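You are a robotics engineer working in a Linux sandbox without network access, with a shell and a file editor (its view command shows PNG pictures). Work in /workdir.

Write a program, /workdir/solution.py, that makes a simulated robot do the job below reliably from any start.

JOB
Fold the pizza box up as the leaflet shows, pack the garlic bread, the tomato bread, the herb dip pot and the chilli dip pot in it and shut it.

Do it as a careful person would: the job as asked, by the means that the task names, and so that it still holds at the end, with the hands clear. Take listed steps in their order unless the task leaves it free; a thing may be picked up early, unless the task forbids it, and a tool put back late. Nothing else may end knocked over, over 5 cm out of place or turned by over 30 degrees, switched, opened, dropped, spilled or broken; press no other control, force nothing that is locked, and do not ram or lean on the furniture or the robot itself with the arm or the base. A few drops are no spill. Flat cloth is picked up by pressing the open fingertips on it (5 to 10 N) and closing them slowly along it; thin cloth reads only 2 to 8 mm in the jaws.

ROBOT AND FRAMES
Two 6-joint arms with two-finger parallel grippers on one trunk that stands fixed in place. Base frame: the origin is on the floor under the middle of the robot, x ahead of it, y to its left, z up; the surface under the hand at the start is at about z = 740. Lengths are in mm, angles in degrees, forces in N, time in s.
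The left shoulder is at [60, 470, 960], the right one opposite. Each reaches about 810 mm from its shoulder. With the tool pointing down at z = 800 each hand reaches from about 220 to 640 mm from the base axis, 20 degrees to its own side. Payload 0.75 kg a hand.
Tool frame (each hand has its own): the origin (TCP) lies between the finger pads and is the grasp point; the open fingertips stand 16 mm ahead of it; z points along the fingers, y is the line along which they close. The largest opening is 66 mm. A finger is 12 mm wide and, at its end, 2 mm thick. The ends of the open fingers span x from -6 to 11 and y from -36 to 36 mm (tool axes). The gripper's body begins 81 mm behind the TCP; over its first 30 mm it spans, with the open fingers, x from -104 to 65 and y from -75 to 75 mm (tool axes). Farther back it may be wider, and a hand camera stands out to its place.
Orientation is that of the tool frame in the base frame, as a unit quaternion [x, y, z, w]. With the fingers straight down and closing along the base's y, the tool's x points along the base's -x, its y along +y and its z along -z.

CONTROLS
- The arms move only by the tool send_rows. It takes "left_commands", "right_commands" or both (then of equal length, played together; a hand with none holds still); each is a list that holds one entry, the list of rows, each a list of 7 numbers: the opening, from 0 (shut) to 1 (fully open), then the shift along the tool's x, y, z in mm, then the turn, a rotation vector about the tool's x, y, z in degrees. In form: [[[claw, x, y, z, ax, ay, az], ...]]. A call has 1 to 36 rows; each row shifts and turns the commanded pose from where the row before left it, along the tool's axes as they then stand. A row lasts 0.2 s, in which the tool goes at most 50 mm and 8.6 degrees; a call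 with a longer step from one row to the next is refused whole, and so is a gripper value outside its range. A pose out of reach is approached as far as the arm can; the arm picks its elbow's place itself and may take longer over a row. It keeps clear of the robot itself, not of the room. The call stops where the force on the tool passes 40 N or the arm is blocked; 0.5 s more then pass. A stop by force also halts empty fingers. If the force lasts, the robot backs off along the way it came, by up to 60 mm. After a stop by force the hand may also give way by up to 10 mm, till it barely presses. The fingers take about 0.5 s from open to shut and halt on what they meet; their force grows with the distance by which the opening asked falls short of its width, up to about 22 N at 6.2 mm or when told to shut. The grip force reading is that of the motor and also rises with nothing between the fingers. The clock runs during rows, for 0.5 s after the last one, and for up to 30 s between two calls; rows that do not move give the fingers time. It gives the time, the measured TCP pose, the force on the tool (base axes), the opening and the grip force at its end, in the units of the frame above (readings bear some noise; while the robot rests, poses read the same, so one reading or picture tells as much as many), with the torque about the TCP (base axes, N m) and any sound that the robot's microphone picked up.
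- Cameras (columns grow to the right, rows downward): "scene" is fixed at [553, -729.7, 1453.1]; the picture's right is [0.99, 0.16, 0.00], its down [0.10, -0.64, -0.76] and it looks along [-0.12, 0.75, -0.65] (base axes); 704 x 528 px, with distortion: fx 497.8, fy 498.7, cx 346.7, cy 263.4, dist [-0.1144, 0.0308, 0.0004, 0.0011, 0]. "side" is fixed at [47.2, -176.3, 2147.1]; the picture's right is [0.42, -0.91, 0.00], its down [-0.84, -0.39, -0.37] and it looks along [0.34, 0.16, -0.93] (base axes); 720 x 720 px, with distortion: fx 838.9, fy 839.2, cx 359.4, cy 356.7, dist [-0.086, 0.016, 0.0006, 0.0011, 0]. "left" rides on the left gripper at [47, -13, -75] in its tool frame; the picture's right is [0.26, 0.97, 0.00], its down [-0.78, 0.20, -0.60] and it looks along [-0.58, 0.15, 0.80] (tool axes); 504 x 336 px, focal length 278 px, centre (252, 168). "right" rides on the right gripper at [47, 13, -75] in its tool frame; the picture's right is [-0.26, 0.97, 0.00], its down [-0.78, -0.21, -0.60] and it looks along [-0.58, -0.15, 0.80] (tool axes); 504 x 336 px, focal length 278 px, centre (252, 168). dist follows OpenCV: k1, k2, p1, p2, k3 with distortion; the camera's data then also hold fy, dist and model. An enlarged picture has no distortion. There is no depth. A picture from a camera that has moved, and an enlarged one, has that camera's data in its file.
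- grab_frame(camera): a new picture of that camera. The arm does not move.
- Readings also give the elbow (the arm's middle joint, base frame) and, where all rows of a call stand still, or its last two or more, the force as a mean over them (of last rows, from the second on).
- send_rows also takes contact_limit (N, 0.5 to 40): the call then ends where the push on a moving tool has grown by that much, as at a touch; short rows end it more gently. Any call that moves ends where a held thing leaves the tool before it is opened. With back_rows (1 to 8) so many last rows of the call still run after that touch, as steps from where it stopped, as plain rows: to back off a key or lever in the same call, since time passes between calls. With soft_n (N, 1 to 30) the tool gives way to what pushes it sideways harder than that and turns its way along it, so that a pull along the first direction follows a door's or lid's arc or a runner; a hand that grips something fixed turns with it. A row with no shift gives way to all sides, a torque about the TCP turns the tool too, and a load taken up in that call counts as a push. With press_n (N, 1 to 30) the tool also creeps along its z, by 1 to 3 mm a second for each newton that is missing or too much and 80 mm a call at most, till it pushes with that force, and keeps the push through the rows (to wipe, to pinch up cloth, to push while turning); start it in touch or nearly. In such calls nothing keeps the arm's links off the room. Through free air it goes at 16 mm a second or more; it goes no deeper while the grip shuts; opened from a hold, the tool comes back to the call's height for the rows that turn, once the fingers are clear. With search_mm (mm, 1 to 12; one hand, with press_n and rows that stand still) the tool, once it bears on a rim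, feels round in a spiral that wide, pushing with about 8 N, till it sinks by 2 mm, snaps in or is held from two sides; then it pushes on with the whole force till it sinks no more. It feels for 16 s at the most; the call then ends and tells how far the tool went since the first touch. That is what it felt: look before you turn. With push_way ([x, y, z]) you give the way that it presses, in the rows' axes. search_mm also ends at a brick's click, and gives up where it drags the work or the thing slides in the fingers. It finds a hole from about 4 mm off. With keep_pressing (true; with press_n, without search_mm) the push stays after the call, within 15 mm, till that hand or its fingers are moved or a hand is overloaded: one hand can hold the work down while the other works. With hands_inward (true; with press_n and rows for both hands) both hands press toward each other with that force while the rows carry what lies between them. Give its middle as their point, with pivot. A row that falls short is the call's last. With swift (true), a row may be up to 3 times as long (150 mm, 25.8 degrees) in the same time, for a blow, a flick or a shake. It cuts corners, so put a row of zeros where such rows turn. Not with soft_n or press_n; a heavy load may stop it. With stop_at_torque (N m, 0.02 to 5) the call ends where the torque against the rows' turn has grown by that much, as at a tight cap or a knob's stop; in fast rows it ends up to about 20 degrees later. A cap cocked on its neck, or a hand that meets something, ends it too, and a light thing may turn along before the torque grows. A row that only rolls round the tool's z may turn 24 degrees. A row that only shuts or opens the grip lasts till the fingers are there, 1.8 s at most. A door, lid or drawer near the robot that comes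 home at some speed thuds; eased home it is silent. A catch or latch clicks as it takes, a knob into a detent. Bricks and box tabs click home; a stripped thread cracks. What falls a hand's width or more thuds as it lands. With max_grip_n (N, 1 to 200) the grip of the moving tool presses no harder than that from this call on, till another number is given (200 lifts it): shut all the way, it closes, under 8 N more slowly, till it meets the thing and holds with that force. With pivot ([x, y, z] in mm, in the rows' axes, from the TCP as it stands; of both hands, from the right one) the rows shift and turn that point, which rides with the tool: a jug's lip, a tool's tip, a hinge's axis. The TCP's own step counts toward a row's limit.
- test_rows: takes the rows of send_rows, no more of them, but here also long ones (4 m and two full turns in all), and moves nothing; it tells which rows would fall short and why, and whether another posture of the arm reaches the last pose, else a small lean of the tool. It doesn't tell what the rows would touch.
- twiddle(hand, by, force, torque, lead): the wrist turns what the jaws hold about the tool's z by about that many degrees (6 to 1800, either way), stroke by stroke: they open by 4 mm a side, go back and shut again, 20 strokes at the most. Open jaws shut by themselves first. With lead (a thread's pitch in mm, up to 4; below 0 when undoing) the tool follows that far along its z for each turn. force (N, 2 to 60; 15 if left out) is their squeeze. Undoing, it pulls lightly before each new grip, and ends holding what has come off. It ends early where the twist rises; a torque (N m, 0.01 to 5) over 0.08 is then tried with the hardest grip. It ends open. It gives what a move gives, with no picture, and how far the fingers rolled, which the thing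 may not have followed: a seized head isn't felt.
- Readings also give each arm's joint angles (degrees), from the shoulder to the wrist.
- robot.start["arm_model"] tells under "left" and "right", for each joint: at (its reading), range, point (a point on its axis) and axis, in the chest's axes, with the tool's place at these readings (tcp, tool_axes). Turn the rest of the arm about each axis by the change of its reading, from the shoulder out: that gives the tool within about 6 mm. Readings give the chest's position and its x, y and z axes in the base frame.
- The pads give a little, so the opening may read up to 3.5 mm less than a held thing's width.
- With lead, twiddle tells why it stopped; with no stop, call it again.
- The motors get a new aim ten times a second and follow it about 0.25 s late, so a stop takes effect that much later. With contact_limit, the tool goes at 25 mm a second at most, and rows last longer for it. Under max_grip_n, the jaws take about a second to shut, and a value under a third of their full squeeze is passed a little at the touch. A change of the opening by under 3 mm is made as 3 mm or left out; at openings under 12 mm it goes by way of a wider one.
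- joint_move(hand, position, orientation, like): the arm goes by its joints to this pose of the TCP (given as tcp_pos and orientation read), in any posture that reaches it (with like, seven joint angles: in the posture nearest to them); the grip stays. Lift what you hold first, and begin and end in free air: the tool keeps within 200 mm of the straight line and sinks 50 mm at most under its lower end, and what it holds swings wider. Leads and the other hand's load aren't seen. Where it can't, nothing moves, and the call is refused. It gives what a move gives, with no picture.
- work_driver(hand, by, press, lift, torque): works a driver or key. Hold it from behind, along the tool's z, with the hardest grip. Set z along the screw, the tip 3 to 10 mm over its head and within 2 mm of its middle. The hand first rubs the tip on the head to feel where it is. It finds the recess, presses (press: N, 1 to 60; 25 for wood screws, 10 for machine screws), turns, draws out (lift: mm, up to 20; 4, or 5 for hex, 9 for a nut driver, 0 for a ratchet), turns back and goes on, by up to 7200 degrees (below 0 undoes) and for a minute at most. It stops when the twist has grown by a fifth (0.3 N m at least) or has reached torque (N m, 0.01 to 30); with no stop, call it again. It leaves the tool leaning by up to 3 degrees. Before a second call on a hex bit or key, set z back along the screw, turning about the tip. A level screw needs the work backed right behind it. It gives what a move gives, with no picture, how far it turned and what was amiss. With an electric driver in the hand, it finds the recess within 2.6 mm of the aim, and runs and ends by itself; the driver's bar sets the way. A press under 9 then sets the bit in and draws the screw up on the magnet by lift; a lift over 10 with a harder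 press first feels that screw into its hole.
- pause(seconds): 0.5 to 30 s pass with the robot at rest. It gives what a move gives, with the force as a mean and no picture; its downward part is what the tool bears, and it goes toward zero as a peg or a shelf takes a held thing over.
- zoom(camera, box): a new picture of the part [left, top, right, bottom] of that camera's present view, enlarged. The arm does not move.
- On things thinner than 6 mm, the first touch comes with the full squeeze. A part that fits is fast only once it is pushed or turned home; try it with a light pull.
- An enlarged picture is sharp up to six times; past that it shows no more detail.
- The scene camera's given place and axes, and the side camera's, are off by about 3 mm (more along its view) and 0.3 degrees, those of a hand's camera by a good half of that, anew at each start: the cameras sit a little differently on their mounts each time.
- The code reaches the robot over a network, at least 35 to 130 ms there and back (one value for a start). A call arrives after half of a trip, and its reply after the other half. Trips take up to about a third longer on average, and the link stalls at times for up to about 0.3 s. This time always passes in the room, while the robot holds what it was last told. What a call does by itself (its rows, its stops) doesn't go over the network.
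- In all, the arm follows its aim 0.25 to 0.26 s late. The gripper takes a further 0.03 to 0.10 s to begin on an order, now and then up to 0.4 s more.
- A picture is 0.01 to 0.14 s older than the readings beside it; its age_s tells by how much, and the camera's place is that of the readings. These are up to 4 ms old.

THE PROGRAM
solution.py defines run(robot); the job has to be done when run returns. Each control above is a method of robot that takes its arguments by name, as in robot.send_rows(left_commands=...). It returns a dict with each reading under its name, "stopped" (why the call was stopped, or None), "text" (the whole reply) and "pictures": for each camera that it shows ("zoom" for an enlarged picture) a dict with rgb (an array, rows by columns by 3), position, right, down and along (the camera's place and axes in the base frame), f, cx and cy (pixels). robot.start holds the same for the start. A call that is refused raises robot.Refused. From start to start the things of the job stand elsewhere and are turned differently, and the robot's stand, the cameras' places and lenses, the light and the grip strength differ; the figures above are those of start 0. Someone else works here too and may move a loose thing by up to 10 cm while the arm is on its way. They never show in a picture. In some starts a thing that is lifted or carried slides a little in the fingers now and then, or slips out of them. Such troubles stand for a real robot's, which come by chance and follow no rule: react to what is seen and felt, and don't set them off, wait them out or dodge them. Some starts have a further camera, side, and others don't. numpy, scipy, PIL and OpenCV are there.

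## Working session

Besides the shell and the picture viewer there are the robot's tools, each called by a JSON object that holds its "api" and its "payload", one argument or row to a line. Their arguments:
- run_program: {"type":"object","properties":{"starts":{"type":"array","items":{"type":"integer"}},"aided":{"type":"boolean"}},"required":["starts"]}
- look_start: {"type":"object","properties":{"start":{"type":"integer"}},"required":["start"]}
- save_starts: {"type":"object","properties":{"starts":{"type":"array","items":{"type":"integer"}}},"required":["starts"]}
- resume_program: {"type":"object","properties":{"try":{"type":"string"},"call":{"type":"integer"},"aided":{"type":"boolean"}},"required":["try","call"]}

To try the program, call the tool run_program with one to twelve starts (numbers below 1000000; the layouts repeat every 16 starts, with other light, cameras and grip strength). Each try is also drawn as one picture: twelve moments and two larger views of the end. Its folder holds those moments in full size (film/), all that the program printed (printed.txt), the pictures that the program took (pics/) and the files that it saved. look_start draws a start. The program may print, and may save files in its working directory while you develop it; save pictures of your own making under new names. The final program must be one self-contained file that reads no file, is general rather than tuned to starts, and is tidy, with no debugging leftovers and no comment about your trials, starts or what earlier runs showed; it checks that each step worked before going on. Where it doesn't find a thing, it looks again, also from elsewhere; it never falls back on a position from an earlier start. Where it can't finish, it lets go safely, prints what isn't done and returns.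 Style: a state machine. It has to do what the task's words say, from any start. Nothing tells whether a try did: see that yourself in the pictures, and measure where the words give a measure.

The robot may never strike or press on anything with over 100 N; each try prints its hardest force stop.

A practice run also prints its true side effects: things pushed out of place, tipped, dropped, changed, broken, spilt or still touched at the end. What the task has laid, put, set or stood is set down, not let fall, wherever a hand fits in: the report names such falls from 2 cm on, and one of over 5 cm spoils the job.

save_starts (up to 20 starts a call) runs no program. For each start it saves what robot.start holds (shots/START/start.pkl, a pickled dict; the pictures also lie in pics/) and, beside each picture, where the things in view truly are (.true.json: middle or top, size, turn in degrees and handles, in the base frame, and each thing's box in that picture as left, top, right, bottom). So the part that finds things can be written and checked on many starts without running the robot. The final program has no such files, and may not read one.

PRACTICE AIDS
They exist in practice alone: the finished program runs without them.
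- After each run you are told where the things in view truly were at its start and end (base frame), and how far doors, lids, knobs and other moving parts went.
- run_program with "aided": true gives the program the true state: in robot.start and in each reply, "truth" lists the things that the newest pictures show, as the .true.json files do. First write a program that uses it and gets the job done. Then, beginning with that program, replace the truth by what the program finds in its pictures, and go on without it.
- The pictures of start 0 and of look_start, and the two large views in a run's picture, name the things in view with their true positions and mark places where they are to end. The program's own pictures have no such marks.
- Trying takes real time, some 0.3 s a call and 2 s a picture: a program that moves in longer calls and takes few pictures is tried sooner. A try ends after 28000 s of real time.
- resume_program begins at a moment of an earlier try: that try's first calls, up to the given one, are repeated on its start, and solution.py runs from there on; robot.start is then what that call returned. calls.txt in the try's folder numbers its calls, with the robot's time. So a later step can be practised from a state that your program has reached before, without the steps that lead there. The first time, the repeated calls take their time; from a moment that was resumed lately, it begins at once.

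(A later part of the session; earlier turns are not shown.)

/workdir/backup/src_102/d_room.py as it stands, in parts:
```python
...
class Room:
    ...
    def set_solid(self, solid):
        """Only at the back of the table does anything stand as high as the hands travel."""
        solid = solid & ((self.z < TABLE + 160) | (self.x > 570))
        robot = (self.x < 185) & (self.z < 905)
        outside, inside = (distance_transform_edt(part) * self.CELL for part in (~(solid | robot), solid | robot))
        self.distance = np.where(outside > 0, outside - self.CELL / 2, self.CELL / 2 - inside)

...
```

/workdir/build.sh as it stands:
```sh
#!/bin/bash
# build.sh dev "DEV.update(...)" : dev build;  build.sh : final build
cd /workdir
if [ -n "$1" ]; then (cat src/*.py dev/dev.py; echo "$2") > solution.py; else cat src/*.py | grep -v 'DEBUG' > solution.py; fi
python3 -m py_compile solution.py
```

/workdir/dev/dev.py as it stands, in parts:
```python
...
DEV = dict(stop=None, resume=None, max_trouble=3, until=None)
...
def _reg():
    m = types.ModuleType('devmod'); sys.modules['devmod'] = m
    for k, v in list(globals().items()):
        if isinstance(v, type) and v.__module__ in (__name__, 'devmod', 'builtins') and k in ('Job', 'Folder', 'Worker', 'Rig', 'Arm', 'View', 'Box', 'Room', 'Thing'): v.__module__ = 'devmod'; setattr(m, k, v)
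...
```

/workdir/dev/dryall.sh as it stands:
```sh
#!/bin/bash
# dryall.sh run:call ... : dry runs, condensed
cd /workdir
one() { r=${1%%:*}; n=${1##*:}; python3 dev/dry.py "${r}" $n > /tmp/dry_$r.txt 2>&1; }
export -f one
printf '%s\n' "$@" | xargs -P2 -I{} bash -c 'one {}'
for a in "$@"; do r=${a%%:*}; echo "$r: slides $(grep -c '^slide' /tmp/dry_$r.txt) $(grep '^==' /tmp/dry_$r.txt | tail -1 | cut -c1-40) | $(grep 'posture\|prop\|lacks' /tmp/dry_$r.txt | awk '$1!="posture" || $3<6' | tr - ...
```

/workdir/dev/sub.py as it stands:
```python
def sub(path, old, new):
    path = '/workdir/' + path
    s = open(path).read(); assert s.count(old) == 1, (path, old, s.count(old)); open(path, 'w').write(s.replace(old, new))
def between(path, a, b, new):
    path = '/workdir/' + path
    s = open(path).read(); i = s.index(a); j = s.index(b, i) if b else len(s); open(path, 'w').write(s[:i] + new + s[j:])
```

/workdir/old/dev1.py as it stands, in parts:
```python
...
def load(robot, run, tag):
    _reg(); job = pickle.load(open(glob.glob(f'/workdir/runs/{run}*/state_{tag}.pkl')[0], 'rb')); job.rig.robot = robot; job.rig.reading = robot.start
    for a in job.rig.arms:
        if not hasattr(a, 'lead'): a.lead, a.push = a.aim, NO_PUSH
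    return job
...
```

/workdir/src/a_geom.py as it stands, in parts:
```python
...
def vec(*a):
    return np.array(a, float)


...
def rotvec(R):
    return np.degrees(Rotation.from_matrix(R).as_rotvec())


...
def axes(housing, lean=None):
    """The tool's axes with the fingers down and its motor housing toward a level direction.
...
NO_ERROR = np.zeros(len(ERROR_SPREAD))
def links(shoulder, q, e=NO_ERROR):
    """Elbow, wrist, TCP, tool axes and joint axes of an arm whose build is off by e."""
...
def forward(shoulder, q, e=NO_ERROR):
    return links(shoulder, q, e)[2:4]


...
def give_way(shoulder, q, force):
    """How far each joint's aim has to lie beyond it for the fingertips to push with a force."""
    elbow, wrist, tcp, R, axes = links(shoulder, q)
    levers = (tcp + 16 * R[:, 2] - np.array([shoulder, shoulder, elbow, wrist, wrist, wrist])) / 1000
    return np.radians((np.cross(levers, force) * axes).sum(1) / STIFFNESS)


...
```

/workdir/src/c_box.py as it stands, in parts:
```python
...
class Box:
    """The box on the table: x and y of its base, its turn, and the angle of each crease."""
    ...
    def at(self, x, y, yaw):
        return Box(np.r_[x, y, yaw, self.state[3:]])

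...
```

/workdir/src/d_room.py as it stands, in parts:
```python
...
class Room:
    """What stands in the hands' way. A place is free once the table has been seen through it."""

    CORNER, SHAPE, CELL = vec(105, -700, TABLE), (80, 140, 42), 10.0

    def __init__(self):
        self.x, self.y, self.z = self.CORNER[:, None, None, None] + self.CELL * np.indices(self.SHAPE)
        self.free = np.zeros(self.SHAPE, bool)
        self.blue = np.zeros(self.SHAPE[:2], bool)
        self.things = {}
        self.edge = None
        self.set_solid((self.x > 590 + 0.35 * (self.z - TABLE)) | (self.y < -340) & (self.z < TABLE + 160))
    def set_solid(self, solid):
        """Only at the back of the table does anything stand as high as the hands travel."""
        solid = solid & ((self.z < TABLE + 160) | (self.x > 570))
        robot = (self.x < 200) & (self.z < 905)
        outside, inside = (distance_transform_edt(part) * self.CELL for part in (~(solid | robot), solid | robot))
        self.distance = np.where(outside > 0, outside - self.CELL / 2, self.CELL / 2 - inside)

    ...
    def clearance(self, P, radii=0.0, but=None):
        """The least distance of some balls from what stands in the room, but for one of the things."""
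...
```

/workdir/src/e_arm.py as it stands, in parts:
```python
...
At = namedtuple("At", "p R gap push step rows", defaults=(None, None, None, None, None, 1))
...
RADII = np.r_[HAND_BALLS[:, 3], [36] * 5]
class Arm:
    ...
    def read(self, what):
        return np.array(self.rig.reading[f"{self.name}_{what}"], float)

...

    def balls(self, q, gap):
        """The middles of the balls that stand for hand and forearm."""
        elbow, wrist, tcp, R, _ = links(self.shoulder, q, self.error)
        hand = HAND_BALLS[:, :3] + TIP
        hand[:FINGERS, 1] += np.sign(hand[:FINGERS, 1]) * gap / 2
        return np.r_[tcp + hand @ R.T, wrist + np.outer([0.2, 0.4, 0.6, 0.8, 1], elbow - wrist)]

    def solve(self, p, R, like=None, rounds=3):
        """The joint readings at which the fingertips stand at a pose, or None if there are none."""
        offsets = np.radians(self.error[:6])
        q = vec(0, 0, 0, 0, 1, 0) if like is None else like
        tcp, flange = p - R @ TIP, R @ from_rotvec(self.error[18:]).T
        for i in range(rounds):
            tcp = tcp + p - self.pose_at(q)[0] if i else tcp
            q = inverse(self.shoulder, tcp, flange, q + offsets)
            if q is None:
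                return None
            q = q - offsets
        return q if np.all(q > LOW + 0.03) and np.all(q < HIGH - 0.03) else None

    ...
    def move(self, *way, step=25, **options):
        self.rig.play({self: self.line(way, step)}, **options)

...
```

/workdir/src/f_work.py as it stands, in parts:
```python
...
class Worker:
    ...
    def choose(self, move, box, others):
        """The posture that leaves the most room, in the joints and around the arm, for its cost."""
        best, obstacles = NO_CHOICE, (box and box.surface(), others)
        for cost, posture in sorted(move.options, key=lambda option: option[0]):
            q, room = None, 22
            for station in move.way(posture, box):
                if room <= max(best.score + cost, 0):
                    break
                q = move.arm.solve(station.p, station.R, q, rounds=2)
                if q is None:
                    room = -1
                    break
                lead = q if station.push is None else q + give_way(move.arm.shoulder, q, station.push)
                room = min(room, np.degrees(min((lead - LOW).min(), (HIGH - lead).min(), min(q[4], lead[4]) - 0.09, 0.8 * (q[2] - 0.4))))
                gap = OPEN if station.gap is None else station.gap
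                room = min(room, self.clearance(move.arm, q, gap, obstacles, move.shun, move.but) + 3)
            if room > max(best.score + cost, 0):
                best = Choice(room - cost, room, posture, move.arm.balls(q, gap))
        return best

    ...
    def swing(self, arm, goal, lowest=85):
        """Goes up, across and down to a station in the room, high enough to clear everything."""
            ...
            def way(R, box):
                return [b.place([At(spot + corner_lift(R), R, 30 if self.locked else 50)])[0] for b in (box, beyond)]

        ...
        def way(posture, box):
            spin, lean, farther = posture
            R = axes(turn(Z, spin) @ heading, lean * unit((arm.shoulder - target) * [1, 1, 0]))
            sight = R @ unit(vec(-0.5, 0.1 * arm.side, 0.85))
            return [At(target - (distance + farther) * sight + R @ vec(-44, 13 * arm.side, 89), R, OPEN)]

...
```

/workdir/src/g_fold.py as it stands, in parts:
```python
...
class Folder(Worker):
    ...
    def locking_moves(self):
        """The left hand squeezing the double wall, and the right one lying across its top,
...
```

```bash
cd /workdir && cat > dev/body.py <<'EOF'
import sys, os, glob, time
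os.makedirs('/tmp/dry', exist_ok=True); os.chdir('/tmp/dry')
__name__ = 'devmod'
for f in sorted(glob.glob('/workdir/src/*.py')) + ['/workdir/dev/dev.py']: exec(compile(open(f).read(), f, 'exec'))
def print(*a, **k): builtins.print(*a)
_reg()
def show(run, state, look, posture=None):
    job, st, _ = pickle.load(open(f'/workdir/runs/{run}/state_{state}.pkl', 'rb'))
    job.box = Box(pickle.load(open(f'/workdir/runs/{run}/look_{look:04d}.pkl', 'rb'))['after'])
    lying = job.locking_moves()[1]; arm = job.right
    print(run, state, job.box.state[:3], 'err', arm.error[:9])
    for posture in ((-50, 0, 72), (-80, -13, 72)):
        far, near, down = lying.way(posture, job.box)
        for t, a, b in ((0, far, near), (0.5, far, near), (0.7, far, near), (1, far, near), (1, near, down)):
            q = arm.solve(a.p + t * (b.p - a.p), a.R)
            true = arm.balls(q, 0); e = arm.error; arm.error = np.zeros(21); nom = arm.balls(q, 0); arm.error = e
            i = np.argsort(nom[:, 0] - RADII)[:3]
            print('  ', posture, t, ' | '.join(f"#{k} x-r {nom[k,0]-RADII[k]:.0f}/{true[k,0]-RADII[k]:.0f} y {nom[k,1]:.0f} z {nom[k,2]:.0f}" for k in i), np.degrees(q).round())
show('102_start3', 314, 316); show('111_start3', 348, 367); show('111_start3', 399, 403)
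EOF
python3 dev/body.py
```

```text
102_start3 314 [380.2 109.5   0.4] err [-1.4 -0.2  0.   3.7  0.4 -1.6  1.7  3.9 -1.9]
   (-50, 0, 72) 0 #20 x-r 165/171 y -265 z 1138 | #19 x-r 189/196 y -230 z 1096 | #18 x-r 214/221 y -195 z 1054 [  55.   43.   91.  115.   40. -137.]
   (-50, 0, 72) 0.5 #20 x-r 166/172 y -236 z 1096 | #19 x-r 190/197 y -196 z 1058 | #18 x-r 213/222 y -157 z 1019 [  59.   52.   78.  114.   35. -133.]
   (-50, 0, 72) 0.7 #20 x-r 165/172 y -225 z 1076 | #19 x-r 189/197 y -184 z 1040 | #18 x-r 213/222 y -142 z 1003 [  60.   56.   71.  112.   33. -130.]
   (-50, 0, 72) 1 #20 x-r 164/171 y -211 z 1042 | #19 x-r 188/196 y -166 z 1010 | #18 x-r 212/221 y -122 z 977 [  62.   63.   60.  107.   30. -123.]
   (-50, 0, 72) 1 #20 x-r 165/172 y -208 z 1032 | #19 x-r 189/197 y -164 z 999 | #18 x-r 212/222 y -120 z 965 [  62.   65.   59.  109.   31. -124.]
   (-80, -13, 72) 0 #20 x-r 126/132 y -260 z 1157 | #19 x-r 143/150 y -225 z 1112 | #18 x-r 159/167 y -190 z 1066 [  64.   38.  101.  151.   33. -161.]
   (-80, -13, 72) 0.5 #20 x-r 126/133 y -229 z 1118 | #19 x-r 143/151 y -190 z 1075 | #18 x-r 159/168 y -152 z 1032 [  67.   48.   88.  153.   29. -161.]
   (-80, -13, 72) 0.7 #20 x-r 126/133 y -218 z 1100 | #19 x-r 142/151 y -177 z 1059 | #18 x-r 159/168 y -137 z 1018 [  68.   51.   82.  153.   26. -161.]
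   (-80, -13, 72) 1 #20 x-r 125/133 y -203 z 1070 | #19 x-r 141/150 y -159 z 1032 | #18 x-r 158/167 y -116 z 993 [  69.   58.   72.  152.   22. -159.]
   (-80, -13, 72) 1 #20 x-r 126/134 y -199 z 1060 | #19 x-r 142/151 y -157 z 1021 | #18 x-r 158/168 y -114 z 982 [  69.   60.   71.  153.   23. -160.]
111_start3 348 [373.4 109.5   2.4] err [-1.4 -0.2  0.   3.7  0.4 -1.6  1.7  3.9 -1.9]
   (-50, 0, 72) 0 #20 x-r 165/171 y -266 z 1139 | #19 x-r 190/196 y -231 z 1097 | #18 x-r 214/221 y -196 z 1054 [  55.   43.   92.  113.   41. -136.]
   (-50, 0, 72) 0.5 #20 x-r 165/172 y -236 z 1098 | #19 x-r 189/196 y -197 z 1059 | #18 x-r 212/221 y -158 z 1020 [  59.   52.   78.  112.   37. -132.]
   (-50, 0, 72) 0.7 #20 x-r 164/171 y -225 z 1079 | #19 x-r 188/196 y -184 z 1042 | #18 x-r 211/220 y -143 z 1005 [  60.   56.   72.  111.   35. -129.]
   (-50, 0, 72) 1 #20 x-r 162/170 y -211 z 1045 | #19 x-r 186/194 y -167 z 1012 | #18 x-r 209/219 y -123 z 979 [  62.   62.   61.  107.   32. -123.]
   (-50, 0, 72) 1 #20 x-r 164/171 y -208 z 1035 | #19 x-r 187/195 y -165 z 1001 | #18 x-r 210/220 y -121 z 967 [  62.   64.   60.  108.   32. -125.]
   (-80, -13, 72) 0 #20 x-r 126/132 y -262 z 1159 | #19 x-r 143/150 y -227 z 1113 | #18 x-r 160/168 y -193 z 1067 [  64.   38.  102.  147.   35. -160.]
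   (-80, -13, 72) 0.5 #20 x-r 126/133 y -231 z 1121 | #19 x-r 142/150 y -193 z 1077 | #18 x-r 158/167 y -154 z 1034 [  67.   47.   89.  150.   30. -159.]
   (-80, -13, 72) 0.7 #20 x-r 125/132 y -219 z 1103 | #19 x-r 141/149 y -180 z 1061 | #18 x-r 157/167 y -140 z 1020 [  68.   51.   84.  150.   28. -159.]
   (-80, -13, 72) 1 #20 x-r 123/131 y -204 z 1074 | #19 x-r 140/148 y -161 z 1035 | #18 x-r 156/165 y -119 z 996 [  69.   57.   74.  149.   24. -157.]
   (-80, -13, 72) 1 #20 x-r 125/133 y -201 z 1064 | #19 x-r 141/149 y -159 z 1024 | #18 x-r 156/166 y -117 z 985 [  69.   59.   73.  150.   25. -158.]
111_start3 399 [386.1 107.1   1.5] err [-1.4 -0.2  0.   3.7  0.4 -1.6  1.7  3.9 -1.9]
   (-50, 0, 72) 0 #20 x-r 170/176 y -267 z 1136 | #19 x-r 195/202 y -232 z 1095 | #18 x-r 220/228 y -197 z 1053 [  54.   44.   90.  112.   41. -136.]
   (-50, 0, 72) 0.5 #20 x-r 170/177 y -238 z 1095 | #19 x-r 195/203 y -198 z 1056 | #18 x-r 220/228 y -159 z 1018 [  58.   53.   77.  111.   37. -131.]
   (-50, 0, 72) 0.7 #20 x-r 170/177 y -227 z 1075 | #19 x-r 194/202 y -186 z 1039 | #18 x-r 219/228 y -145 z 1003 [  59.   57.   71.  110.   35. -128.]
   (-50, 0, 72) 1 #20 x-r 168/175 y -212 z 1041 | #19 x-r 193/201 y -168 z 1009 | #18 x-r 217/226 y -124 z 976 [  61.   63.   59.  105.   32. -121.]
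   (-50, 0, 72) 1 #20 x-r 169/177 y -210 z 1031 | #19 x-r 194/202 y -167 z 998 | #18 x-r 218/227 y -123 z 965 [  61.   65.   58.  106.   32. -123.]
   (-80, -13, 72) 0 #20 x-r 131/137 y -262 z 1157 | #19 x-r 149/156 y -228 z 1111 | #18 x-r 167/174 y -194 z 1065 [  63.   39.  101.  147.   34. -159.]
   (-80, -13, 72) 0.5 #20 x-r 131/138 y -231 z 1118 | #19 x-r 148/156 y -193 z 1075 | #18 x-r 166/174 y -155 z 1033 [  66.   47.   88.  149.   30. -159.]
   (-80, -13, 72) 0.7 #20 x-r 131/138 y -220 z 1101 | #19 x-r 148/156 y -180 z 1059 | #18 x-r 165/174 y -140 z 1018 [  67.   51.   82.  149.   27. -158.]
   (-80, -13, 72) 1 #20 x-r 129/137 y -205 z 1071 | #19 x-r 146/155 y -162 z 1032 | #18 x-r 163/173 y -119 z 994 [  68.   57.   72.  148.   23. -156.]
   (-80, -13, 72) 1 #20 x-r 131/138 y -202 z 1061 | #19 x-r 147/156 y -159 z 1022 | #18 x-r 164/174 y -117 z 983 [  68.   59.   71.  149.   24. -157.]
```

```bash
cd /workdir && sed -i 's/i = np.argsort(nom\[:, 0\] - RADII)\[:3\]/i = np.argsort(nom[:, 0] - RADII + 1000 * (nom[:, 2] > 960))[:3]/' dev/body.py && python3 dev/body.py | cut -c1-170; ls dev; grep -l "test_rows" dev/* 2>/dev/null
```

```text
102_start3 314 [380.2 109.5   0.4] err [-1.4 -0.2  0.   3.7  0.4 -1.6  1.7  3.9 -1.9]
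   (-50, 0, 72) 0 #10 x-r 237/252 y 9 z 885 | #15 x-r 282/292 y -82 z 922 | #3 x-r 283/300 y 46 z 875 [  55.   43.   91.  115.   40. -137.]
   (-50, 0, 72) 0.5 #10 x-r 237/252 y 59 z 861 | #16 x-r 261/271 y -78 z 942 | #15 x-r 280/291 y -31 z 898 [  59.   52.   78.  114.   35. -133.]
   (-50, 0, 72) 0.7 #10 x-r 236/251 y 80 z 851 | #16 x-r 260/271 y -60 z 930 | #15 x-r 280/291 y -11 z 888 [  60.   56.   71.  112.   33. -130.]
   (-50, 0, 72) 1 #17 x-r 236/246 y -77 z 945 | #10 x-r 236/251 y 110 z 836 | #16 x-r 259/270 y -33 z 912 [  62.   63.   60.  107.   30. -123.]
   (-50, 0, 72) 1 #10 x-r 236/251 y 110 z 822 | #17 x-r 236/246 y -76 z 932 | #16 x-r 260/271 y -33 z 899 [  62.   65.   59.  109.   31. -124.]
   (-80, -13, 72) 0 #10 x-r 184/201 y 23 z 886 | #15 x-r 207/218 y -79 z 922 | #14 x-r 220/234 y -27 z 904 [  64.   38.  101.  151.   33. -161.]
   (-80, -13, 72) 0.5 #10 x-r 183/201 y 74 z 862 | #16 x-r 192/203 y -74 z 946 | #15 x-r 206/217 y -29 z 898 [  67.   48.   88.  153.   29. -161.]
   (-80, -13, 72) 0.7 #10 x-r 183/200 y 94 z 852 | #16 x-r 191/203 y -56 z 935 | #15 x-r 205/217 y -9 z 888 [  68.   51.   82.  153.   26. -161.]
   (-80, -13, 72) 1 #17 x-r 174/185 y -73 z 955 | #10 x-r 182/200 y 124 z 837 | #16 x-r 190/202 y -29 z 917 [  69.   58.   72.  152.   22. -159.]
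   (-80, -13, 72) 1 #17 x-r 174/185 y -71 z 943 | #10 x-r 182/200 y 124 z 823 | #16 x-r 191/203 y -29 z 904 [  69.   60.   71.  153.   23. -160.]
111_start3 348 [373.4 109.5   2.4] err [-1.4 -0.2  0.   3.7  0.4 -1.6  1.7  3.9 -1.9]
   (-50, 0, 72) 0 #10 x-r 234/249 y 5 z 885 | #3 x-r 279/295 y 44 z 875 | #15 x-r 282/292 y -83 z 922 [  55.   43.   92.  113.   41. -136.]
   (-50, 0, 72) 0.5 #10 x-r 232/247 y 55 z 860 | #16 x-r 260/270 y -80 z 942 | #3 x-r 276/293 y 94 z 851 [  59.   52.   78.  112.   37. -132.]
   (-50, 0, 72) 0.7 #10 x-r 231/246 y 76 z 851 | #16 x-r 259/269 y -61 z 931 | #3 x-r 275/292 y 114 z 841 [  60.   56.   72.  111.   35. -129.]
   (-50, 0, 72) 1 #10 x-r 229/244 y 106 z 836 | #17 x-r 233/243 y -79 z 946 | #16 x-r 257/268 y -34 z 913 [  62.   62.   61.  107.   32. -123.]
   (-50, 0, 72) 1 #10 x-r 229/244 y 106 z 822 | #17 x-r 234/244 y -78 z 933 | #16 x-r 257/268 y -34 z 899 [  62.   64.   60.  108.   32. -125.]
   (-80, -13, 72) 0 #10 x-r 181/197 y 18 z 886 | #15 x-r 207/218 y -83 z 922 | #14 x-r 219/232 y -32 z 904 [  64.   38.  102.  147.   35. -160.]
   (-80, -13, 72) 0.5 #10 x-r 178/195 y 68 z 862 | #16 x-r 191/201 y -78 z 947 | #15 x-r 204/216 y -33 z 898 [  67.   47.   89.  150.   30. -159.]
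   (-80, -13, 72) 0.7 #10 x-r 177/194 y 88 z 852 | #16 x-r 189/201 y -60 z 936 | #15 x-r 203/215 y -13 z 888 [  68.   51.   84.  150.   28. -159.]
   (-80, -13, 72) 1 #17 x-r 172/182 y -76 z 957 | #10 x-r 175/193 y 118 z 837 | #16 x-r 188/199 y -33 z 918 [  69.   57.   74.  149.   24. -157.]
   (-80, -13, 72) 1 #17 x-r 172/183 y -74 z 945 | #10 x-r 175/193 y 118 z 823 | #16 x-r 188/200 y -32 z 905 [  69.   59.   73.  150.   25. -158.]
111_start3 399 [386.1 107.1   1.5] err [-1.4 -0.2  0.   3.7  0.4 -1.6  1.7  3.9 -1.9]
   (-50, 0, 72) 0 #10 x-r 245/260 y 5 z 885 | #3 x-r 291/307 y 43 z 875 | #15 x-r 292/301 y -85 z 922 [  54.   44.   90.  112.   41. -136.]
   (-50, 0, 72) 0.5 #10 x-r 244/258 y 55 z 860 | #16 x-r 269/279 y -81 z 942 | #3 x-r 289/305 y 93 z 851 [  58.   53.   77.  111.   37. -131.]
   (-50, 0, 72) 0.7 #10 x-r 243/258 y 75 z 851 | #16 x-r 268/278 y -63 z 930 | #15 x-r 288/299 y -15 z 888 [  59.   57.   71.  110.   35. -128.]
   (-50, 0, 72) 1 #17 x-r 242/252 y -80 z 944 | #10 x-r 242/257 y 106 z 836 | #16 x-r 267/278 y -36 z 912 [  61.   63.   59.  105.   32. -121.]
   (-50, 0, 72) 1 #10 x-r 242/257 y 106 z 822 | #17 x-r 242/253 y -79 z 932 | #16 x-r 267/278 y -35 z 899 [  61.   65.   58.  106.   32. -123.]
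   (-80, -13, 72) 0 #10 x-r 192/208 y 18 z 886 | #15 x-r 217/227 y -83 z 922 | #14 x-r 229/243 y -32 z 904 [  63.   39.  101.  147.   34. -159.]
   (-80, -13, 72) 0.5 #10 x-r 190/207 y 68 z 862 | #16 x-r 200/211 y -79 z 947 | #15 x-r 214/226 y -33 z 898 [  66.   47.   88.  149.   30. -159.]
   (-80, -13, 72) 0.7 #10 x-r 189/207 y 88 z 852 | #16 x-r 199/210 y -60 z 935 | #15 x-r 213/225 y -13 z 888 [  67.   51.   82.  149.   27. -158.]
   (-80, -13, 72) 1 #17 x-r 181/191 y -76 z 956 | #10 x-r 188/206 y 118 z 837 | #16 x-r 198/209 y -33 z 918 [  68.   57.   72.  148.   23. -156.]
   (-80, -13, 72) 1 #17 x-r 181/192 y -75 z 944 | #10 x-r 188/206 y 118 z 823 | #16 x-r 198/210 y -33 z 904 [  68.   59.   71.  149.   24. -157.]
__pycache__
base.py
body.py
dev.py
dry.py
dryall.sh
fitk.py
flat.py
grid.py
kin.py
last.sh
lay.py
lib.py
log.sh
looks.py
mos.py
off.py
ortho.py
regress.py
series.py
sub.py
vis.py
why.py
why2.py
z.sh
```

View /workdir/start0/pics/000_scene.png

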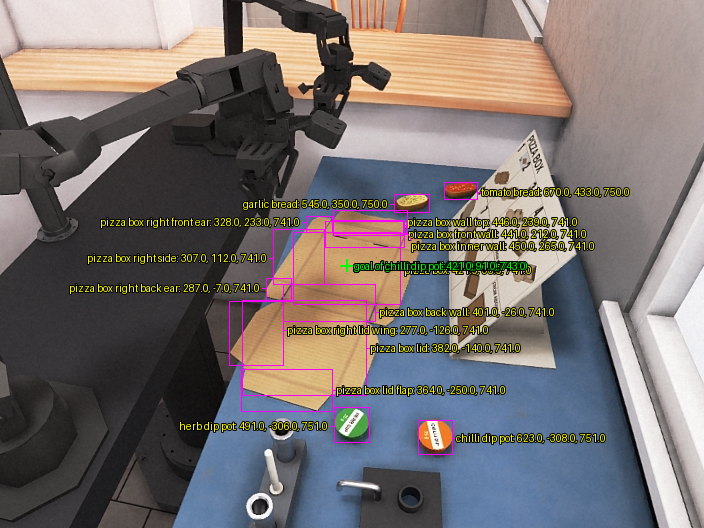

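```bash
cd /workdir && sed -i 's/CORNER, SHAPE, CELL = vec(105, -700, TABLE)/CORNER, SHAPE, CELL = vec(100, -700, TABLE)/; s/robot = (self.x < 200)/robot = (self.x < 195)/' src/d_room.py && cat > /tmp/exp_body.py <<'EOF'
def probe(job):
    rng = np.random.default_rng(0); arm = job.right; out = []
    job.swing(arm, At(vec(330, 60, 900), axes(Y, -72 * Y), 0))
    p0, R0 = arm.sent; e = arm.error
    lying = job.locking_moves()[1]
    while len(out) < 160:
        box = job.box.at(rng.uniform(340, 395), rng.uniform(60, 220), rng.uniform(-5, 5))
        st = lying.way((-80, rng.uniform(-20, 0), rng.uniform(62, 80)), box)[2]
        q = arm.solve(st.p + rng.uniform(-5, 60) * Z, st.R)
        if q is None or q[4] < 0.2: continue
        arm.error = np.zeros(21); nom = arm.balls(q, 0); arm.error = e
        if not -25 < (np.maximum(nom[:, 0] - 186, nom[:, 2] - 910) - RADII).min() < 15: continue
        p, R = forward(arm.shoulder, q)
        r = job.rig.robot.test_rows(right_commands=[[[0, *(R0.T @ (p - p0)).tolist(), *rotvec(R0.T @ R).tolist()]]])
        out.append((nom, q, r['text']))
    pickle.dump(out, open('probe.pkl', 'wb'))
DEV.update(resume=('111_start3', 399), exp=probe)
EOF
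./build.sh dev "$(cat /tmp/exp_body.py)"
```

```text
(no output)
```

{"api": "resume_program", "payload": {
  "try": "111_start3",
  "call": 399
}}

```text
start 3: the program ran to its end; ended at 904 s after 161 calls; force stops 0; side effects: none; picture: runs/113_start3/film.png
truly, at the start (base frame, mm): pizza box middle [485.0, 182.0, 741.0], turned -176.0 degrees; garlic bread middle [350.0, 481.0, 750.0], turned -114.0 degrees; pizza box inside top [486.0, 181.0, 743.0], turned -176.0 degrees; tomato bread middle [637.0, 473.0, 750.0], turned -93.0 degrees; herb dip pot middle [395.0, -296.0, 751.0], turned -83.0 degrees; chilli dip pot middle [642.0, -185.0, 751.0], turned -112.0 degrees; pizza box right lid wing middle [396.0, -64.0, 741.0], turned to 0.0 degrees (shut 90.0, open 0.0); pizza box right back ear middle [378.0, 54.0, 741.0], turned to 0.0 degrees (shut 90.0, open 0.0); pizza box lid middle [502.0, -54.0, 741.0], turned to 0.0 degrees (shut 90.0, open 0.0); pizza box lid flap middle [509.0, -164.0, 741.0], turned to 0.0 degrees (shut 90.0, open 0.0); pizza box back wall middle [494.0, 62.0, 741.0], turned to -0.0 degrees (shut 90.0, open 0.0); pizza box right front ear middle [362.0, 296.0, 741.0], turned to -0.0 degrees (shut 90.0, open 0.0); pizza box right side middle [370.0, 174.0, 741.0], turned to 0.0 degrees (shut 90.0, open 0.0); pizza box left lid wing middle [607.0, -49.0, 741.0], turned to 0.0 degrees (shut 90.0, open 0.0); pizza box front wall middle [477.0, 303.0, 741.0], turned to -0.0 degrees (shut 90.0, open 0.0); pizza box wall top middle [475.0, 330.0, 741.0], turned to -0.0 degrees (shut 90.0, open 0.0)
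truly, at the end (base frame, mm): pizza box middle [384.0, 103.0, 742.0], turned -178.0 degrees; garlic bread middle [350.0, 481.0, 750.0], turned -114.0 degrees; pizza box inside top [384.0, 101.0, 743.0], turned -178.0 degrees; tomato bread middle [637.0, 473.0, 750.0], turned -93.0 degrees; herb dip pot middle [395.0, -296.0, 751.0], turned -83.0 degrees; chilli dip pot middle [642.0, -185.0, 751.0], turned -112.0 degrees; pizza box right back ear middle [321.0, 8.0, 767.0], turned to 89.6 degrees (shut 90.0, open 0.0); pizza box right side middle [291.0, 101.0, 766.0], turned to 87.1 degrees (shut 90.0, open 0.0); pizza box back wall middle [387.0, -18.0, 742.0], turned to -0.0 degrees (shut 90.0, open 0.0); pizza box left back ear middle [452.0, 11.0, 767.0], turned to 88.7 degrees (shut 90.0, open 0.0); pizza box inner wall middle [381.0, 208.0, 795.0], turned to 72.1 degrees (shut 90.0, open 0.0); pizza box right front ear middle [318.0, 195.0, 767.0], turned to 88.2 degrees (shut 90.0, open 0.0); pizza box left side middle [477.0, 106.0, 766.0], turned to 86.8 degrees (shut 90.0, open 0.0); pizza box wall top middle [381.0, 229.0, 783.0], turned to 33.8 degrees (shut 90.0, open 0.0); pizza box front wall middle [381.0, 214.0, 761.0], turned to 52.3 degrees (shut 90.0, open 0.0); pizza box lid middle [390.0, -133.0, 741.0], turned to 0.0 degrees (shut 90.0, open 0.0)
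truly, parts that move: pizza box right lid wing turns from 90 (shut) to 0 (open) degrees: 0 at the start, 0 to 1.4 on the way, 1.4 at the end; pizza box right back ear turns from 90 (shut) to 0 (open) degrees: 0 at the start, 0 to 89.7 on the way, 89.6 at the end; pizza box lid turns from 90 (shut) to 0 (open) degrees: 0 at the start, -0.1 to 0 on the way, 0 at the end; pizza box lid flap turns from 90 (shut) to 0 (open) degrees: 0 at the start, 0 to 0.4 on the way, 0.4 at the end; pizza box back wall turns from 90 (shut) to 0 (open) degrees: -0 at the start, -0.3 to 3.8 on the way, -0 at the end; pizza box right front ear turns from 90 (shut) to 0 (open) degrees: -0 at the start, -0 to 90 on the way, 88.2 at the end; pizza box right side turns from 90 (shut) to 0 (open) degrees: 0 at the start, 0 to 89.5 on the way, 87.1 at the end; pizza box left lid wing turns from 90 (shut) to 0 (open) degrees: 0 at the start, 0 to 0.5 on the way, 0.5 at the end
HALT
```

```bash
cd /workdir && cat > /tmp/an.py <<'EOF'
import pickle, numpy as np, re
from collections import Counter
np.set_printoptions(precision=0, suppress=True, linewidth=200)
out = pickle.load(open('/workdir/runs/113_start3/probe.pkl', 'rb'))
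print(Counter(re.sub(r'[\d.]+', '#', t)[:150] for _, _, t in out).most_common(6))
R = np.r_[[5,9,15,22]*2, 24,25,24,27,27,29,35,40, [36]*5]
bad = np.array(["robot's body" in t for _, _, t in out]); N = np.array([n for n, _, _ in out])
print(bad.sum(), len(bad))
res = []
for x0 in range(150, 215, 2):
    for z0 in range(850, 960, 3):
        for kind in (0, 1):
            dx, dz = N[..., 0] - x0, N[..., 2] - z0
            d = (np.maximum(dx, dz) if kind == 0 else np.hypot(np.maximum(dx, 0), np.maximum(dz, 0))) - R
            m = d.min(1)
            res.append(((m[bad] > 0).sum() + (m[~bad] < 0).sum(), (m[bad] > 0).sum(), x0, z0, kind))
print(sorted(res)[:12])
print(sorted([r for r in res if r[1] == 0])[:6])
EOF
python3 /tmp/an.py
```

```text
[('every row is in reach', 131), ("right hand would fall short: row # (row #: the arm would meet the robot's body; short by # mm and # degrees; no clear posture reaches the last pose fr", 26), ("right hand would fall short: row # (row #: the arm would meet the robot's body; short by # mm and # degrees; another posture of the arm reaches the la", 2), ('right hand would fall short: row # (row #: joint #, # at its end (# is at the shoulder); short by # mm and # degrees; another posture of the arm reach', 1)]
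28 160
[(np.int64(16), np.int64(0), 176, 850, 1), (np.int64(16), np.int64(9), 170, 850, 1), (np.int64(17), np.int64(0), 176, 853, 1), (np.int64(18), np.int64(7), 164, 955, 1), (np.int64(18), np.int64(9), 170, 853, 1), (np.int64(18), np.int64(9), 170, 856, 1), (np.int64(18), np.int64(9), 170, 859, 1), (np.int64(18), np.int64(11), 162, 937, 0), (np.int64(18), np.int64(13), 168, 850, 1), (np.int64(19), np.int64(0), 176, 850, 0), (np.int64(19), np.int64(8), 164, 937, 0), (np.int64(19), np.int64(9), 162, 940, 0)]
[(np.int64(16), np.int64(0), 176, 850, 1), (np.int64(17), np.int64(0), 176, 853, 1), (np.int64(19), np.int64(0), 176, 850, 0), (np.int64(20), np.int64(0), 176, 856, 1), (np.int64(21), np.int64(0), 176, 859, 1), (np.int64(22), np.int64(0), 176, 853, 0)]
```

```bash
cd /workdir && cat >> /tmp/an.py <<'EOF'
o = np.argsort(N[:, 10, 0])
for i in o[:60]: print(int(bad[i]), N[i, 10] - [24, 0, 0], N[i, 17] - [36, 0, 0], re.findall(r'short by ([\d.]+)', out[i][2]))
EOF
python3 /tmp/an.py | tail -60
```

```text
1 [161.  66. 833.] [ 169. -111.  963.] ['23.0']
0 [161.  81. 859.] [ 164. -105.  984.] []
1 [162. 136. 827.] [158. -61. 948.] ['36.0']
0 [162.  90. 878.] [ 155. -100. 1010.] []
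1 [162. 142. 847.] [154. -61. 955.] ['15.0']
1 [162. 130. 821.] [161. -66. 934.] ['33.0']
0 [162. 166. 860.] [155. -43. 960.] []
1 [162. 151. 825.] [172. -46. 932.] ['41.0']
0 [162. 151. 868.] [168. -49. 976.] []
1 [162. 120. 830.] [178. -69. 937.] ['33.0']
0 [163. 107. 864.] [170. -83. 979.] []
1 [163. 145. 841.] [175. -53. 938.] ['27.0']
1 [163.  67. 838.] [ 172. -110.  968.] ['19.0']
0 [163. 143. 869.] [170. -58. 967.] []
1 [164. 115. 836.] [159. -80. 948.] ['20.0']
1 [164. 132. 836.] [173. -58. 954.] ['31.0']
1 [164. 168. 837.] [167. -34. 945.] ['31.0']
0 [164. 185. 856.] [165. -27. 943.] []
1 [164. 123. 830.] [160. -70. 958.] ['27.0']
0 [164.  90. 884.] [ 176.  -95. 1005.] []
0 [165. 166. 884.] [164. -42. 982.] []
0 [165. 108. 853.] [158. -86. 975.] []
0 [165.  96. 876.] [176. -89. 998.] []
1 [166. 100. 848.] [161. -91. 975.] ['9.0']
0 [167.  91. 859.] [155. -98. 996.] []
1 [167.  67. 841.] [ 183. -109.  961.] ['14.0']
1 [167.  99. 833.] [177. -86. 954.] ['18.0']
0 [168. 140. 871.] [142. -68. 977.] ['21.0']
0 [168. 131. 871.] [181. -64. 971.] []
1 [168.  85. 841.] [ 161. -103.  968.] ['9.0']
0 [169. 181. 887.] [177. -20. 975.] []
1 [169. 105. 848.] [160. -90. 961.] ['4.0']
0 [169. 147. 857.] [172. -52. 964.] []
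1 [169. 108. 840.] [181. -75. 964.] ['13.0']
1 [170. 129. 843.] [175. -62. 963.] ['11.0']
0 [170.  89. 875.] [185. -93. 991.] []
0 [170. 117. 858.] [157. -82. 973.] []
0 [170. 139. 886.] [172. -59. 998.] []
0 [170. 120. 858.] [172. -69. 985.] []
0 [171. 107. 849.] [161. -84. 982.] []
0 [171.  68. 881.] [ 179. -112. 1012.] []
0 [172. 111. 850.] [169. -81. 972.] []
1 [172. 127. 836.] [160. -72. 954.] ['10.0']
1 [172. 151. 814.] [163. -53. 920.] ['16.0']
0 [173.  76. 853.] [ 171. -110.  974.] []
1 [174.  94. 826.] [173. -91. 954.] ['5.0']
1 [174. 140. 816.] [174. -57. 929.] ['11.0']
1 [174.  70. 839.] [ 192. -105.  958.] ['4.0']
0 [175. 115. 870.] [166. -81. 993.] []
1 [175. 160. 845.] [172. -45. 948.] ['6.0']
1 [175. 141. 820.] [163. -61. 927.] ['5.0']
0 [175.  84. 824.] [ 176. -100.  946.] []
1 [175. 148. 832.] [162. -56. 940.] ['5.0']
0 [176. 127. 834.] [168. -68. 960.] []
0 [176. 151. 876.] [176. -47. 986.] []
1 [176. 156. 843.] [176. -48. 941.] ['4.0']
0 [176.  85. 828.] [ 169. -100.  959.] []
0 [176.  90. 858.] [183. -92. 986.] []
0 [177. 127. 845.] [181. -69. 950.] []
0 [177. 117. 832.] [178. -76. 945.] []
```

```bash
cd /workdir && python3 - <<'EOF'
exec(open('dev/sub.py').read())
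sub('src/d_room.py', 'robot = (self.x < 195)', 'robot = (self.x < 185)')
sub('src/e_arm.py', '''    def balls(self, q, gap):
        """The middles of the balls that stand for hand and forearm."""
        elbow, wrist, tcp, R, _ = links(self.shoulder, q, self.error)
''', '''    def balls(self, q, gap, as_read=False):
        """The middles of the balls that stand for hand and forearm."""
        elbow, wrist, tcp, R, _ = links(self.shoulder, q, NO_ERROR if as_read else self.error)
''')
sub('src/e_arm.py', '''    def solve(self, p, R, like=None, rounds=3):
''', '''    def off_the_trunk(self, q, gap):
        """The robot keeps an arm clear of its trunk by the readings, not by where the arm truly is."""
        balls = self.balls(q, gap, as_read=True)
        return (np.maximum(balls[:, 0] - 180, balls[:, 2] - 835) - RADII).min()

    def solve(self, p, R, like=None, rounds=3):
''')
sub('src/f_work.py', '''                room = min(room, self.clearance(move.arm, q, gap, obstacles, move.shun, move.but) + 3)
''', '''                room = min(room, self.clearance(move.arm, q, gap, obstacles, move.shun, move.but) + 3, move.arm.off_the_trunk(lead, gap))
''')
EOF
sed -i "s/^show(.*/show('102_start3', 314, 316); show('111_start3', 348, 367); show('111_start3', 399, 403)/" dev/body.py
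python3 - <<'EOF'
s = open('/workdir/dev/body.py').read()
s = s.replace("    for posture in", "    c = job.choose(lying, job.box, None); print(c.room, c.posture, [arm.off_the_trunk(q + give_way(arm.shoulder, q, -28 * Z), 0) for st in [lying.way((-80, -13, 72), job.box)[2]] for q in [arm.solve(st.p, st.R)]]); return\n    for posture in")
open('/tmp/body2.py', 'w').write(s)
EOF
python3 /tmp/body2.py; dev/dryall.sh 110_start{161,162,163,165,167,168,169,170,171,173,174,175}:60 095_start{4,6}:60 072_start0:60 102_start{12,3}:60 2>&1 | cut -c1-220 | tail -80
```

```text
102_start3 314 [380.2 109.5   0.4] err [-1.4 -0.2  0.   3.7  0.4 -1.6  1.7  3.9 -1.9]
0.5415160331563732 (-50, 0, 72) [np.float64(-6.166601452388562)]
111_start3 348 [373.4 109.5   2.4] err [-1.4 -0.2  0.   3.7  0.4 -1.6  1.7  3.9 -1.9]
1.2223684637918424 (-50, 0, 72) [np.float64(-13.086566361839402)]
111_start3 399 [386.1 107.1   1.5] err [-1.4 -0.2  0.   3.7  0.4 -1.6  1.7  3.9 -1.9]
0.34235364517941824 (-50, 0, 72) [np.float64(-0.5551273655736395)]
110_start161: slides 7 == check @605 t=1015 cpu=21 [420. 170.   |  | The box is folded, packed and shut. 
110_start162: slides 7 == check @607 t=1024 cpu=19 [420. 125.   |  posture right 5 0  | The box is folded, packed and shut. 
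110_start163: slides 8 == check @623 t=1058 cpu=23 [375. 215.   |  posture right 4 0  | The box is folded, packed and shut. 
110_start165: slides 8 == check @625 t=1061 cpu=18 [419. 200.   |  | The box is folded, packed and shut. 
110_start167: slides 5 == check @584 t=978 cpu=14 [420. 125.    |  posture right 1 0  | The box is folded, packed and shut. 
110_start168: slides 8 == check @614 t=1039 cpu=24 [419. 185.   |  posture right 3 0 posture left 4 7  | The box is folded, packed and shut. 
110_start169: slides 4 == check @587 t=981 cpu=14 [420. 140.    |  posture right 5 0 posture right 4 0  | The box is folded, packed and shut. 
110_start170: slides 7 == check @605 t=1001 cpu=14 [400. 170.   |  posture right 2 0  | The box is folded, packed and shut. 
110_start171: slides 7 == check @615 t=1055 cpu=21 [419. 185.   |  posture right 5 0 posture right 5 21  | The box is folded, packed and shut. 
110_start173: slides 4 == check @587 t=984 cpu=11 [400. 185.    |  posture left 1 14 posture right 2 0  | The box is folded, packed and shut. 
110_start174: slides 7 == check @611 t=1020 cpu=18 [375. 200.   |  | The box is folded, packed and shut. 
110_start175: slides 6 == check @595 t=1006 cpu=18 [420. 170.   |  | The box is folded, packed and shut. 
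095_start4: slides 8 == check @625 t=1059 cpu=21 [375. 215.   |  | The box is folded, packed and shut. 
095_start6: slides 6 == check @605 t=1023 cpu=19 [429. 200.   |  | The box is folded, packed and shut. 
072_start0: slides 7 == check @605 t=1001 cpu=18 [375. 185.   |  | The box is folded, packed and shut. 
102_start12: slides 6 == check @591 t=995 cpu=23 [399. 185.    |  | The box is folded, packed and shut. 
102_start3: slides 8 == check @619 t=1039 cpu=21 [375. 215.   |  posture right 4 2  | The box is folded, packed and shut. 
```

```bash
cd /workdir && for r in 167 173 170 168 162 163; do echo "-- $r"; grep -B3 "posture [a-z]* [0-5] " /tmp/dry_110_start$r.txt | cut -c1-120 | grep -v "^--" | grep "==\|posture\|slide"; done; cat dev/why.py
```

```text
-- 167
== raise_front @290 t=423 cpu=5 [375. 125.   0.]
== lock_front @290 t=423 cpu=5 [375. 125.   0.]
   posture right 1 0
-- 173
== raise_front @247 t=347 cpu=2 [400. 125.   0.]
   posture left 8 0
== raise_front @269 t=381 cpu=2 [400. 125.   0.]
   posture left 1 14
== raise_front @285 t=410 cpu=3 [400. 125.   0.]
== lock_front @285 t=410 cpu=3 [400. 125.   0.]
   posture right 2 0
-- 170
== raise_front @311 t=442 cpu=5 [375. 125.   0.]
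== lock_front @311 t=442 cpu=5 [375. 125.   0.]
   posture right 2 0
-- 168
== raise_front @306 t=456 cpu=6 [414. 125.   0.]
== lock_front @306 t=456 cpu=6 [414. 125.   0.]
   posture right 3 0
== lift_lid_off @507 t=828 cpu=10 [439. 125.   0.]
== pack @511 t=836 cpu=10 [439. 125.   0.]
== pack @525 t=860 cpu=10 [439. 125.   0.]
   posture left 4 7
-- 162
== raise_front @303 t=450 cpu=5 [387. 110.   0.]
== lock_front @303 t=450 cpu=5 [387. 110.   0.]
   posture right 5 0
-- 163
== raise_front @311 t=466 cpu=5 [387. 110.   0.]
== lock_front @311 t=466 cpu=5 [387. 110.   0.]
   posture right 4 0
# EXTRA for dry.py: prints what limits each chosen posture
_pf = Worker.posture_for
def limits(self, move, posture, box, with_other=True):
    arm = move.arm; q = None; worst = {}
    surface, others = box.surface(), self.other_balls(arm)
    for st in move.way(posture, box):
        q = arm.solve(st.p, st.R, q, rounds=2)
        if q is None: return 'unreachable'
        b = arm.balls(q, OPEN if st.gap is None else st.gap)
        d = dict(low=np.degrees((q - LOW).min()), high=np.degrees((HIGH - q).min()), q5=np.degrees(q[4] - 0.09), elbow=np.degrees(0.8 * (q[2] - 0.4)),
                 room=self.room.clearance(b, RADII, move.but) + 3, table=(b[:, 2] - RADII - TABLE)[FINGERS:].min() + 3,
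                 box=(cdist(b[move.shun:], surface).min(1) - RADII[move.shun:]).min() + 3)
        if others is not None: d['other'] = (cdist(b, others) - RADII - RADII[:, None]).min() + 3
        for k, v in d.items(): worst[k] = min(worst.get(k, 99), v)
    return ' '.join(f'{k} {v:.0f}' for k, v in worst.items() if v < 15)
def posture_for(self, move):
    try: p = _pf(self, move)
    except Trouble:
        c = self.choose(move, self.box, None)
        print('   NO ROOM; without other:', c is not NO_CHOICE and limits(self, move, c.posture, self.box)); raise
    s = limits(self, move, p, self.box)
    if s: print('     limits', traceback.extract_stack()[-3].name, traceback.extract_stack()[-4].name, s)
    return p
Worker.posture_for = posture_for
_arr = Worker.arrange
def arrange(self, moves, inset, hold=None):
    try: _arr(self, moves, inset, hold)
    except NoRoom:
        print('NOROOM edge', self.room.edge, 'inset', inset, hold)
        for x in max(self.room.edge + inset + 4, 375) + vec(0, 45):
            for y in (65, 110, 155, 200, 245):
                box = self.box.at(x, y, 0); s = f'{x} {y} slide {self.can_slide(box)}'
                for m in ([self.hold_move(hold)] if hold else []) + list(moves):
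                    c = self.choose(m, box, None)
                    s += ' | ' + ('ok ' + limits(self, m, c.posture, box) if c is not NO_CHOICE else 'NO ' + '; '.join(limits(self, m, p, box) for _, p in m.options[:2]))
                print(s)
        raise
Worker.arrange = arrange
```

```bash
cd /workdir && for r in 167 173 170 168; do echo "-- $r"; EXTRA=/workdir/dev/why.py python3 dev/dry.py 110_start$r 60 raise_lid 2>&1 | grep -A12 "== raise_front" | grep "limits\|posture\|slide" | cut -c1-150; done
```

```text
-- 167
   posture right 1 0
     limits <lambda> lock_front low 12 high 6 q5 12 room 3
-- 173
     limits prepare pry high 15
   posture left 8 0
     limits prepare pry room 8
     limits prepare lift_front high 15
   posture left 1 14
     limits prepare lift_front room 1
   posture right 2 0
     limits <lambda> lock_front high 7
-- 170
slide [375. 230.   0.] to [375. 155.   0.]
     limits prepare pry high 13
slide [375. 155.   0.] to [375. 125.   0.]
   posture right 2 0
     limits <lambda> lock_front low 12 high 8 q5 12 room 3
-- 168
slide [414. 245.   0.] to [414. 125.   0.]
     limits prepare pry high 15
   posture right 3 0
     limits <lambda> lock_front high 7 q5 14
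```

```bash
cd /workdir && cat > /tmp/bar.py <<'EOF'
import json, numpy as np, cv2
ims = []
for cam in ('scene', 'side'):
    j = json.load(open(f'start0/pics/000_{cam}.json')); im = cv2.imread(f'start0/pics/000_{cam}.png')
    im = np.clip((im / 255.0) ** 0.5 * 255, 0, 255).astype(np.uint8)
    im = cv2.resize(im, None, fx=1.4, fy=1.4)
    R = np.array([j['right'], j['down'], j['along']]); p = np.array(j['position'])
    K = np.array([[j.get('f', j.get('fx')), 0, j['cx']], [0, j.get('fy'), j['cy']], [0, 0, 1]])
    for (x, z), col in (((176, 826), (0, 0, 255)), ((150, 800), (0, 255, 0)), ((160, 810), (255, 255, 0))):
        P = np.array([[x, y, z] for y in range(-400, 500, 40)], float)
        q = cv2.projectPoints((P - p) @ R.T, np.zeros(3), np.zeros(3), K, np.array(j['dist']))[0][:, 0] * 1.4
        for a in q: cv2.circle(im, tuple(int(v) for v in a), 2, col, -1)
    ims.append(im[:739, :700] if cam == 'scene' else im[269:1008, 150:850])
cv2.imwrite('/tmp/a.png', np.hstack(ims))
EOF
python3 /tmp/bar.py
```

```text
(no output)
```

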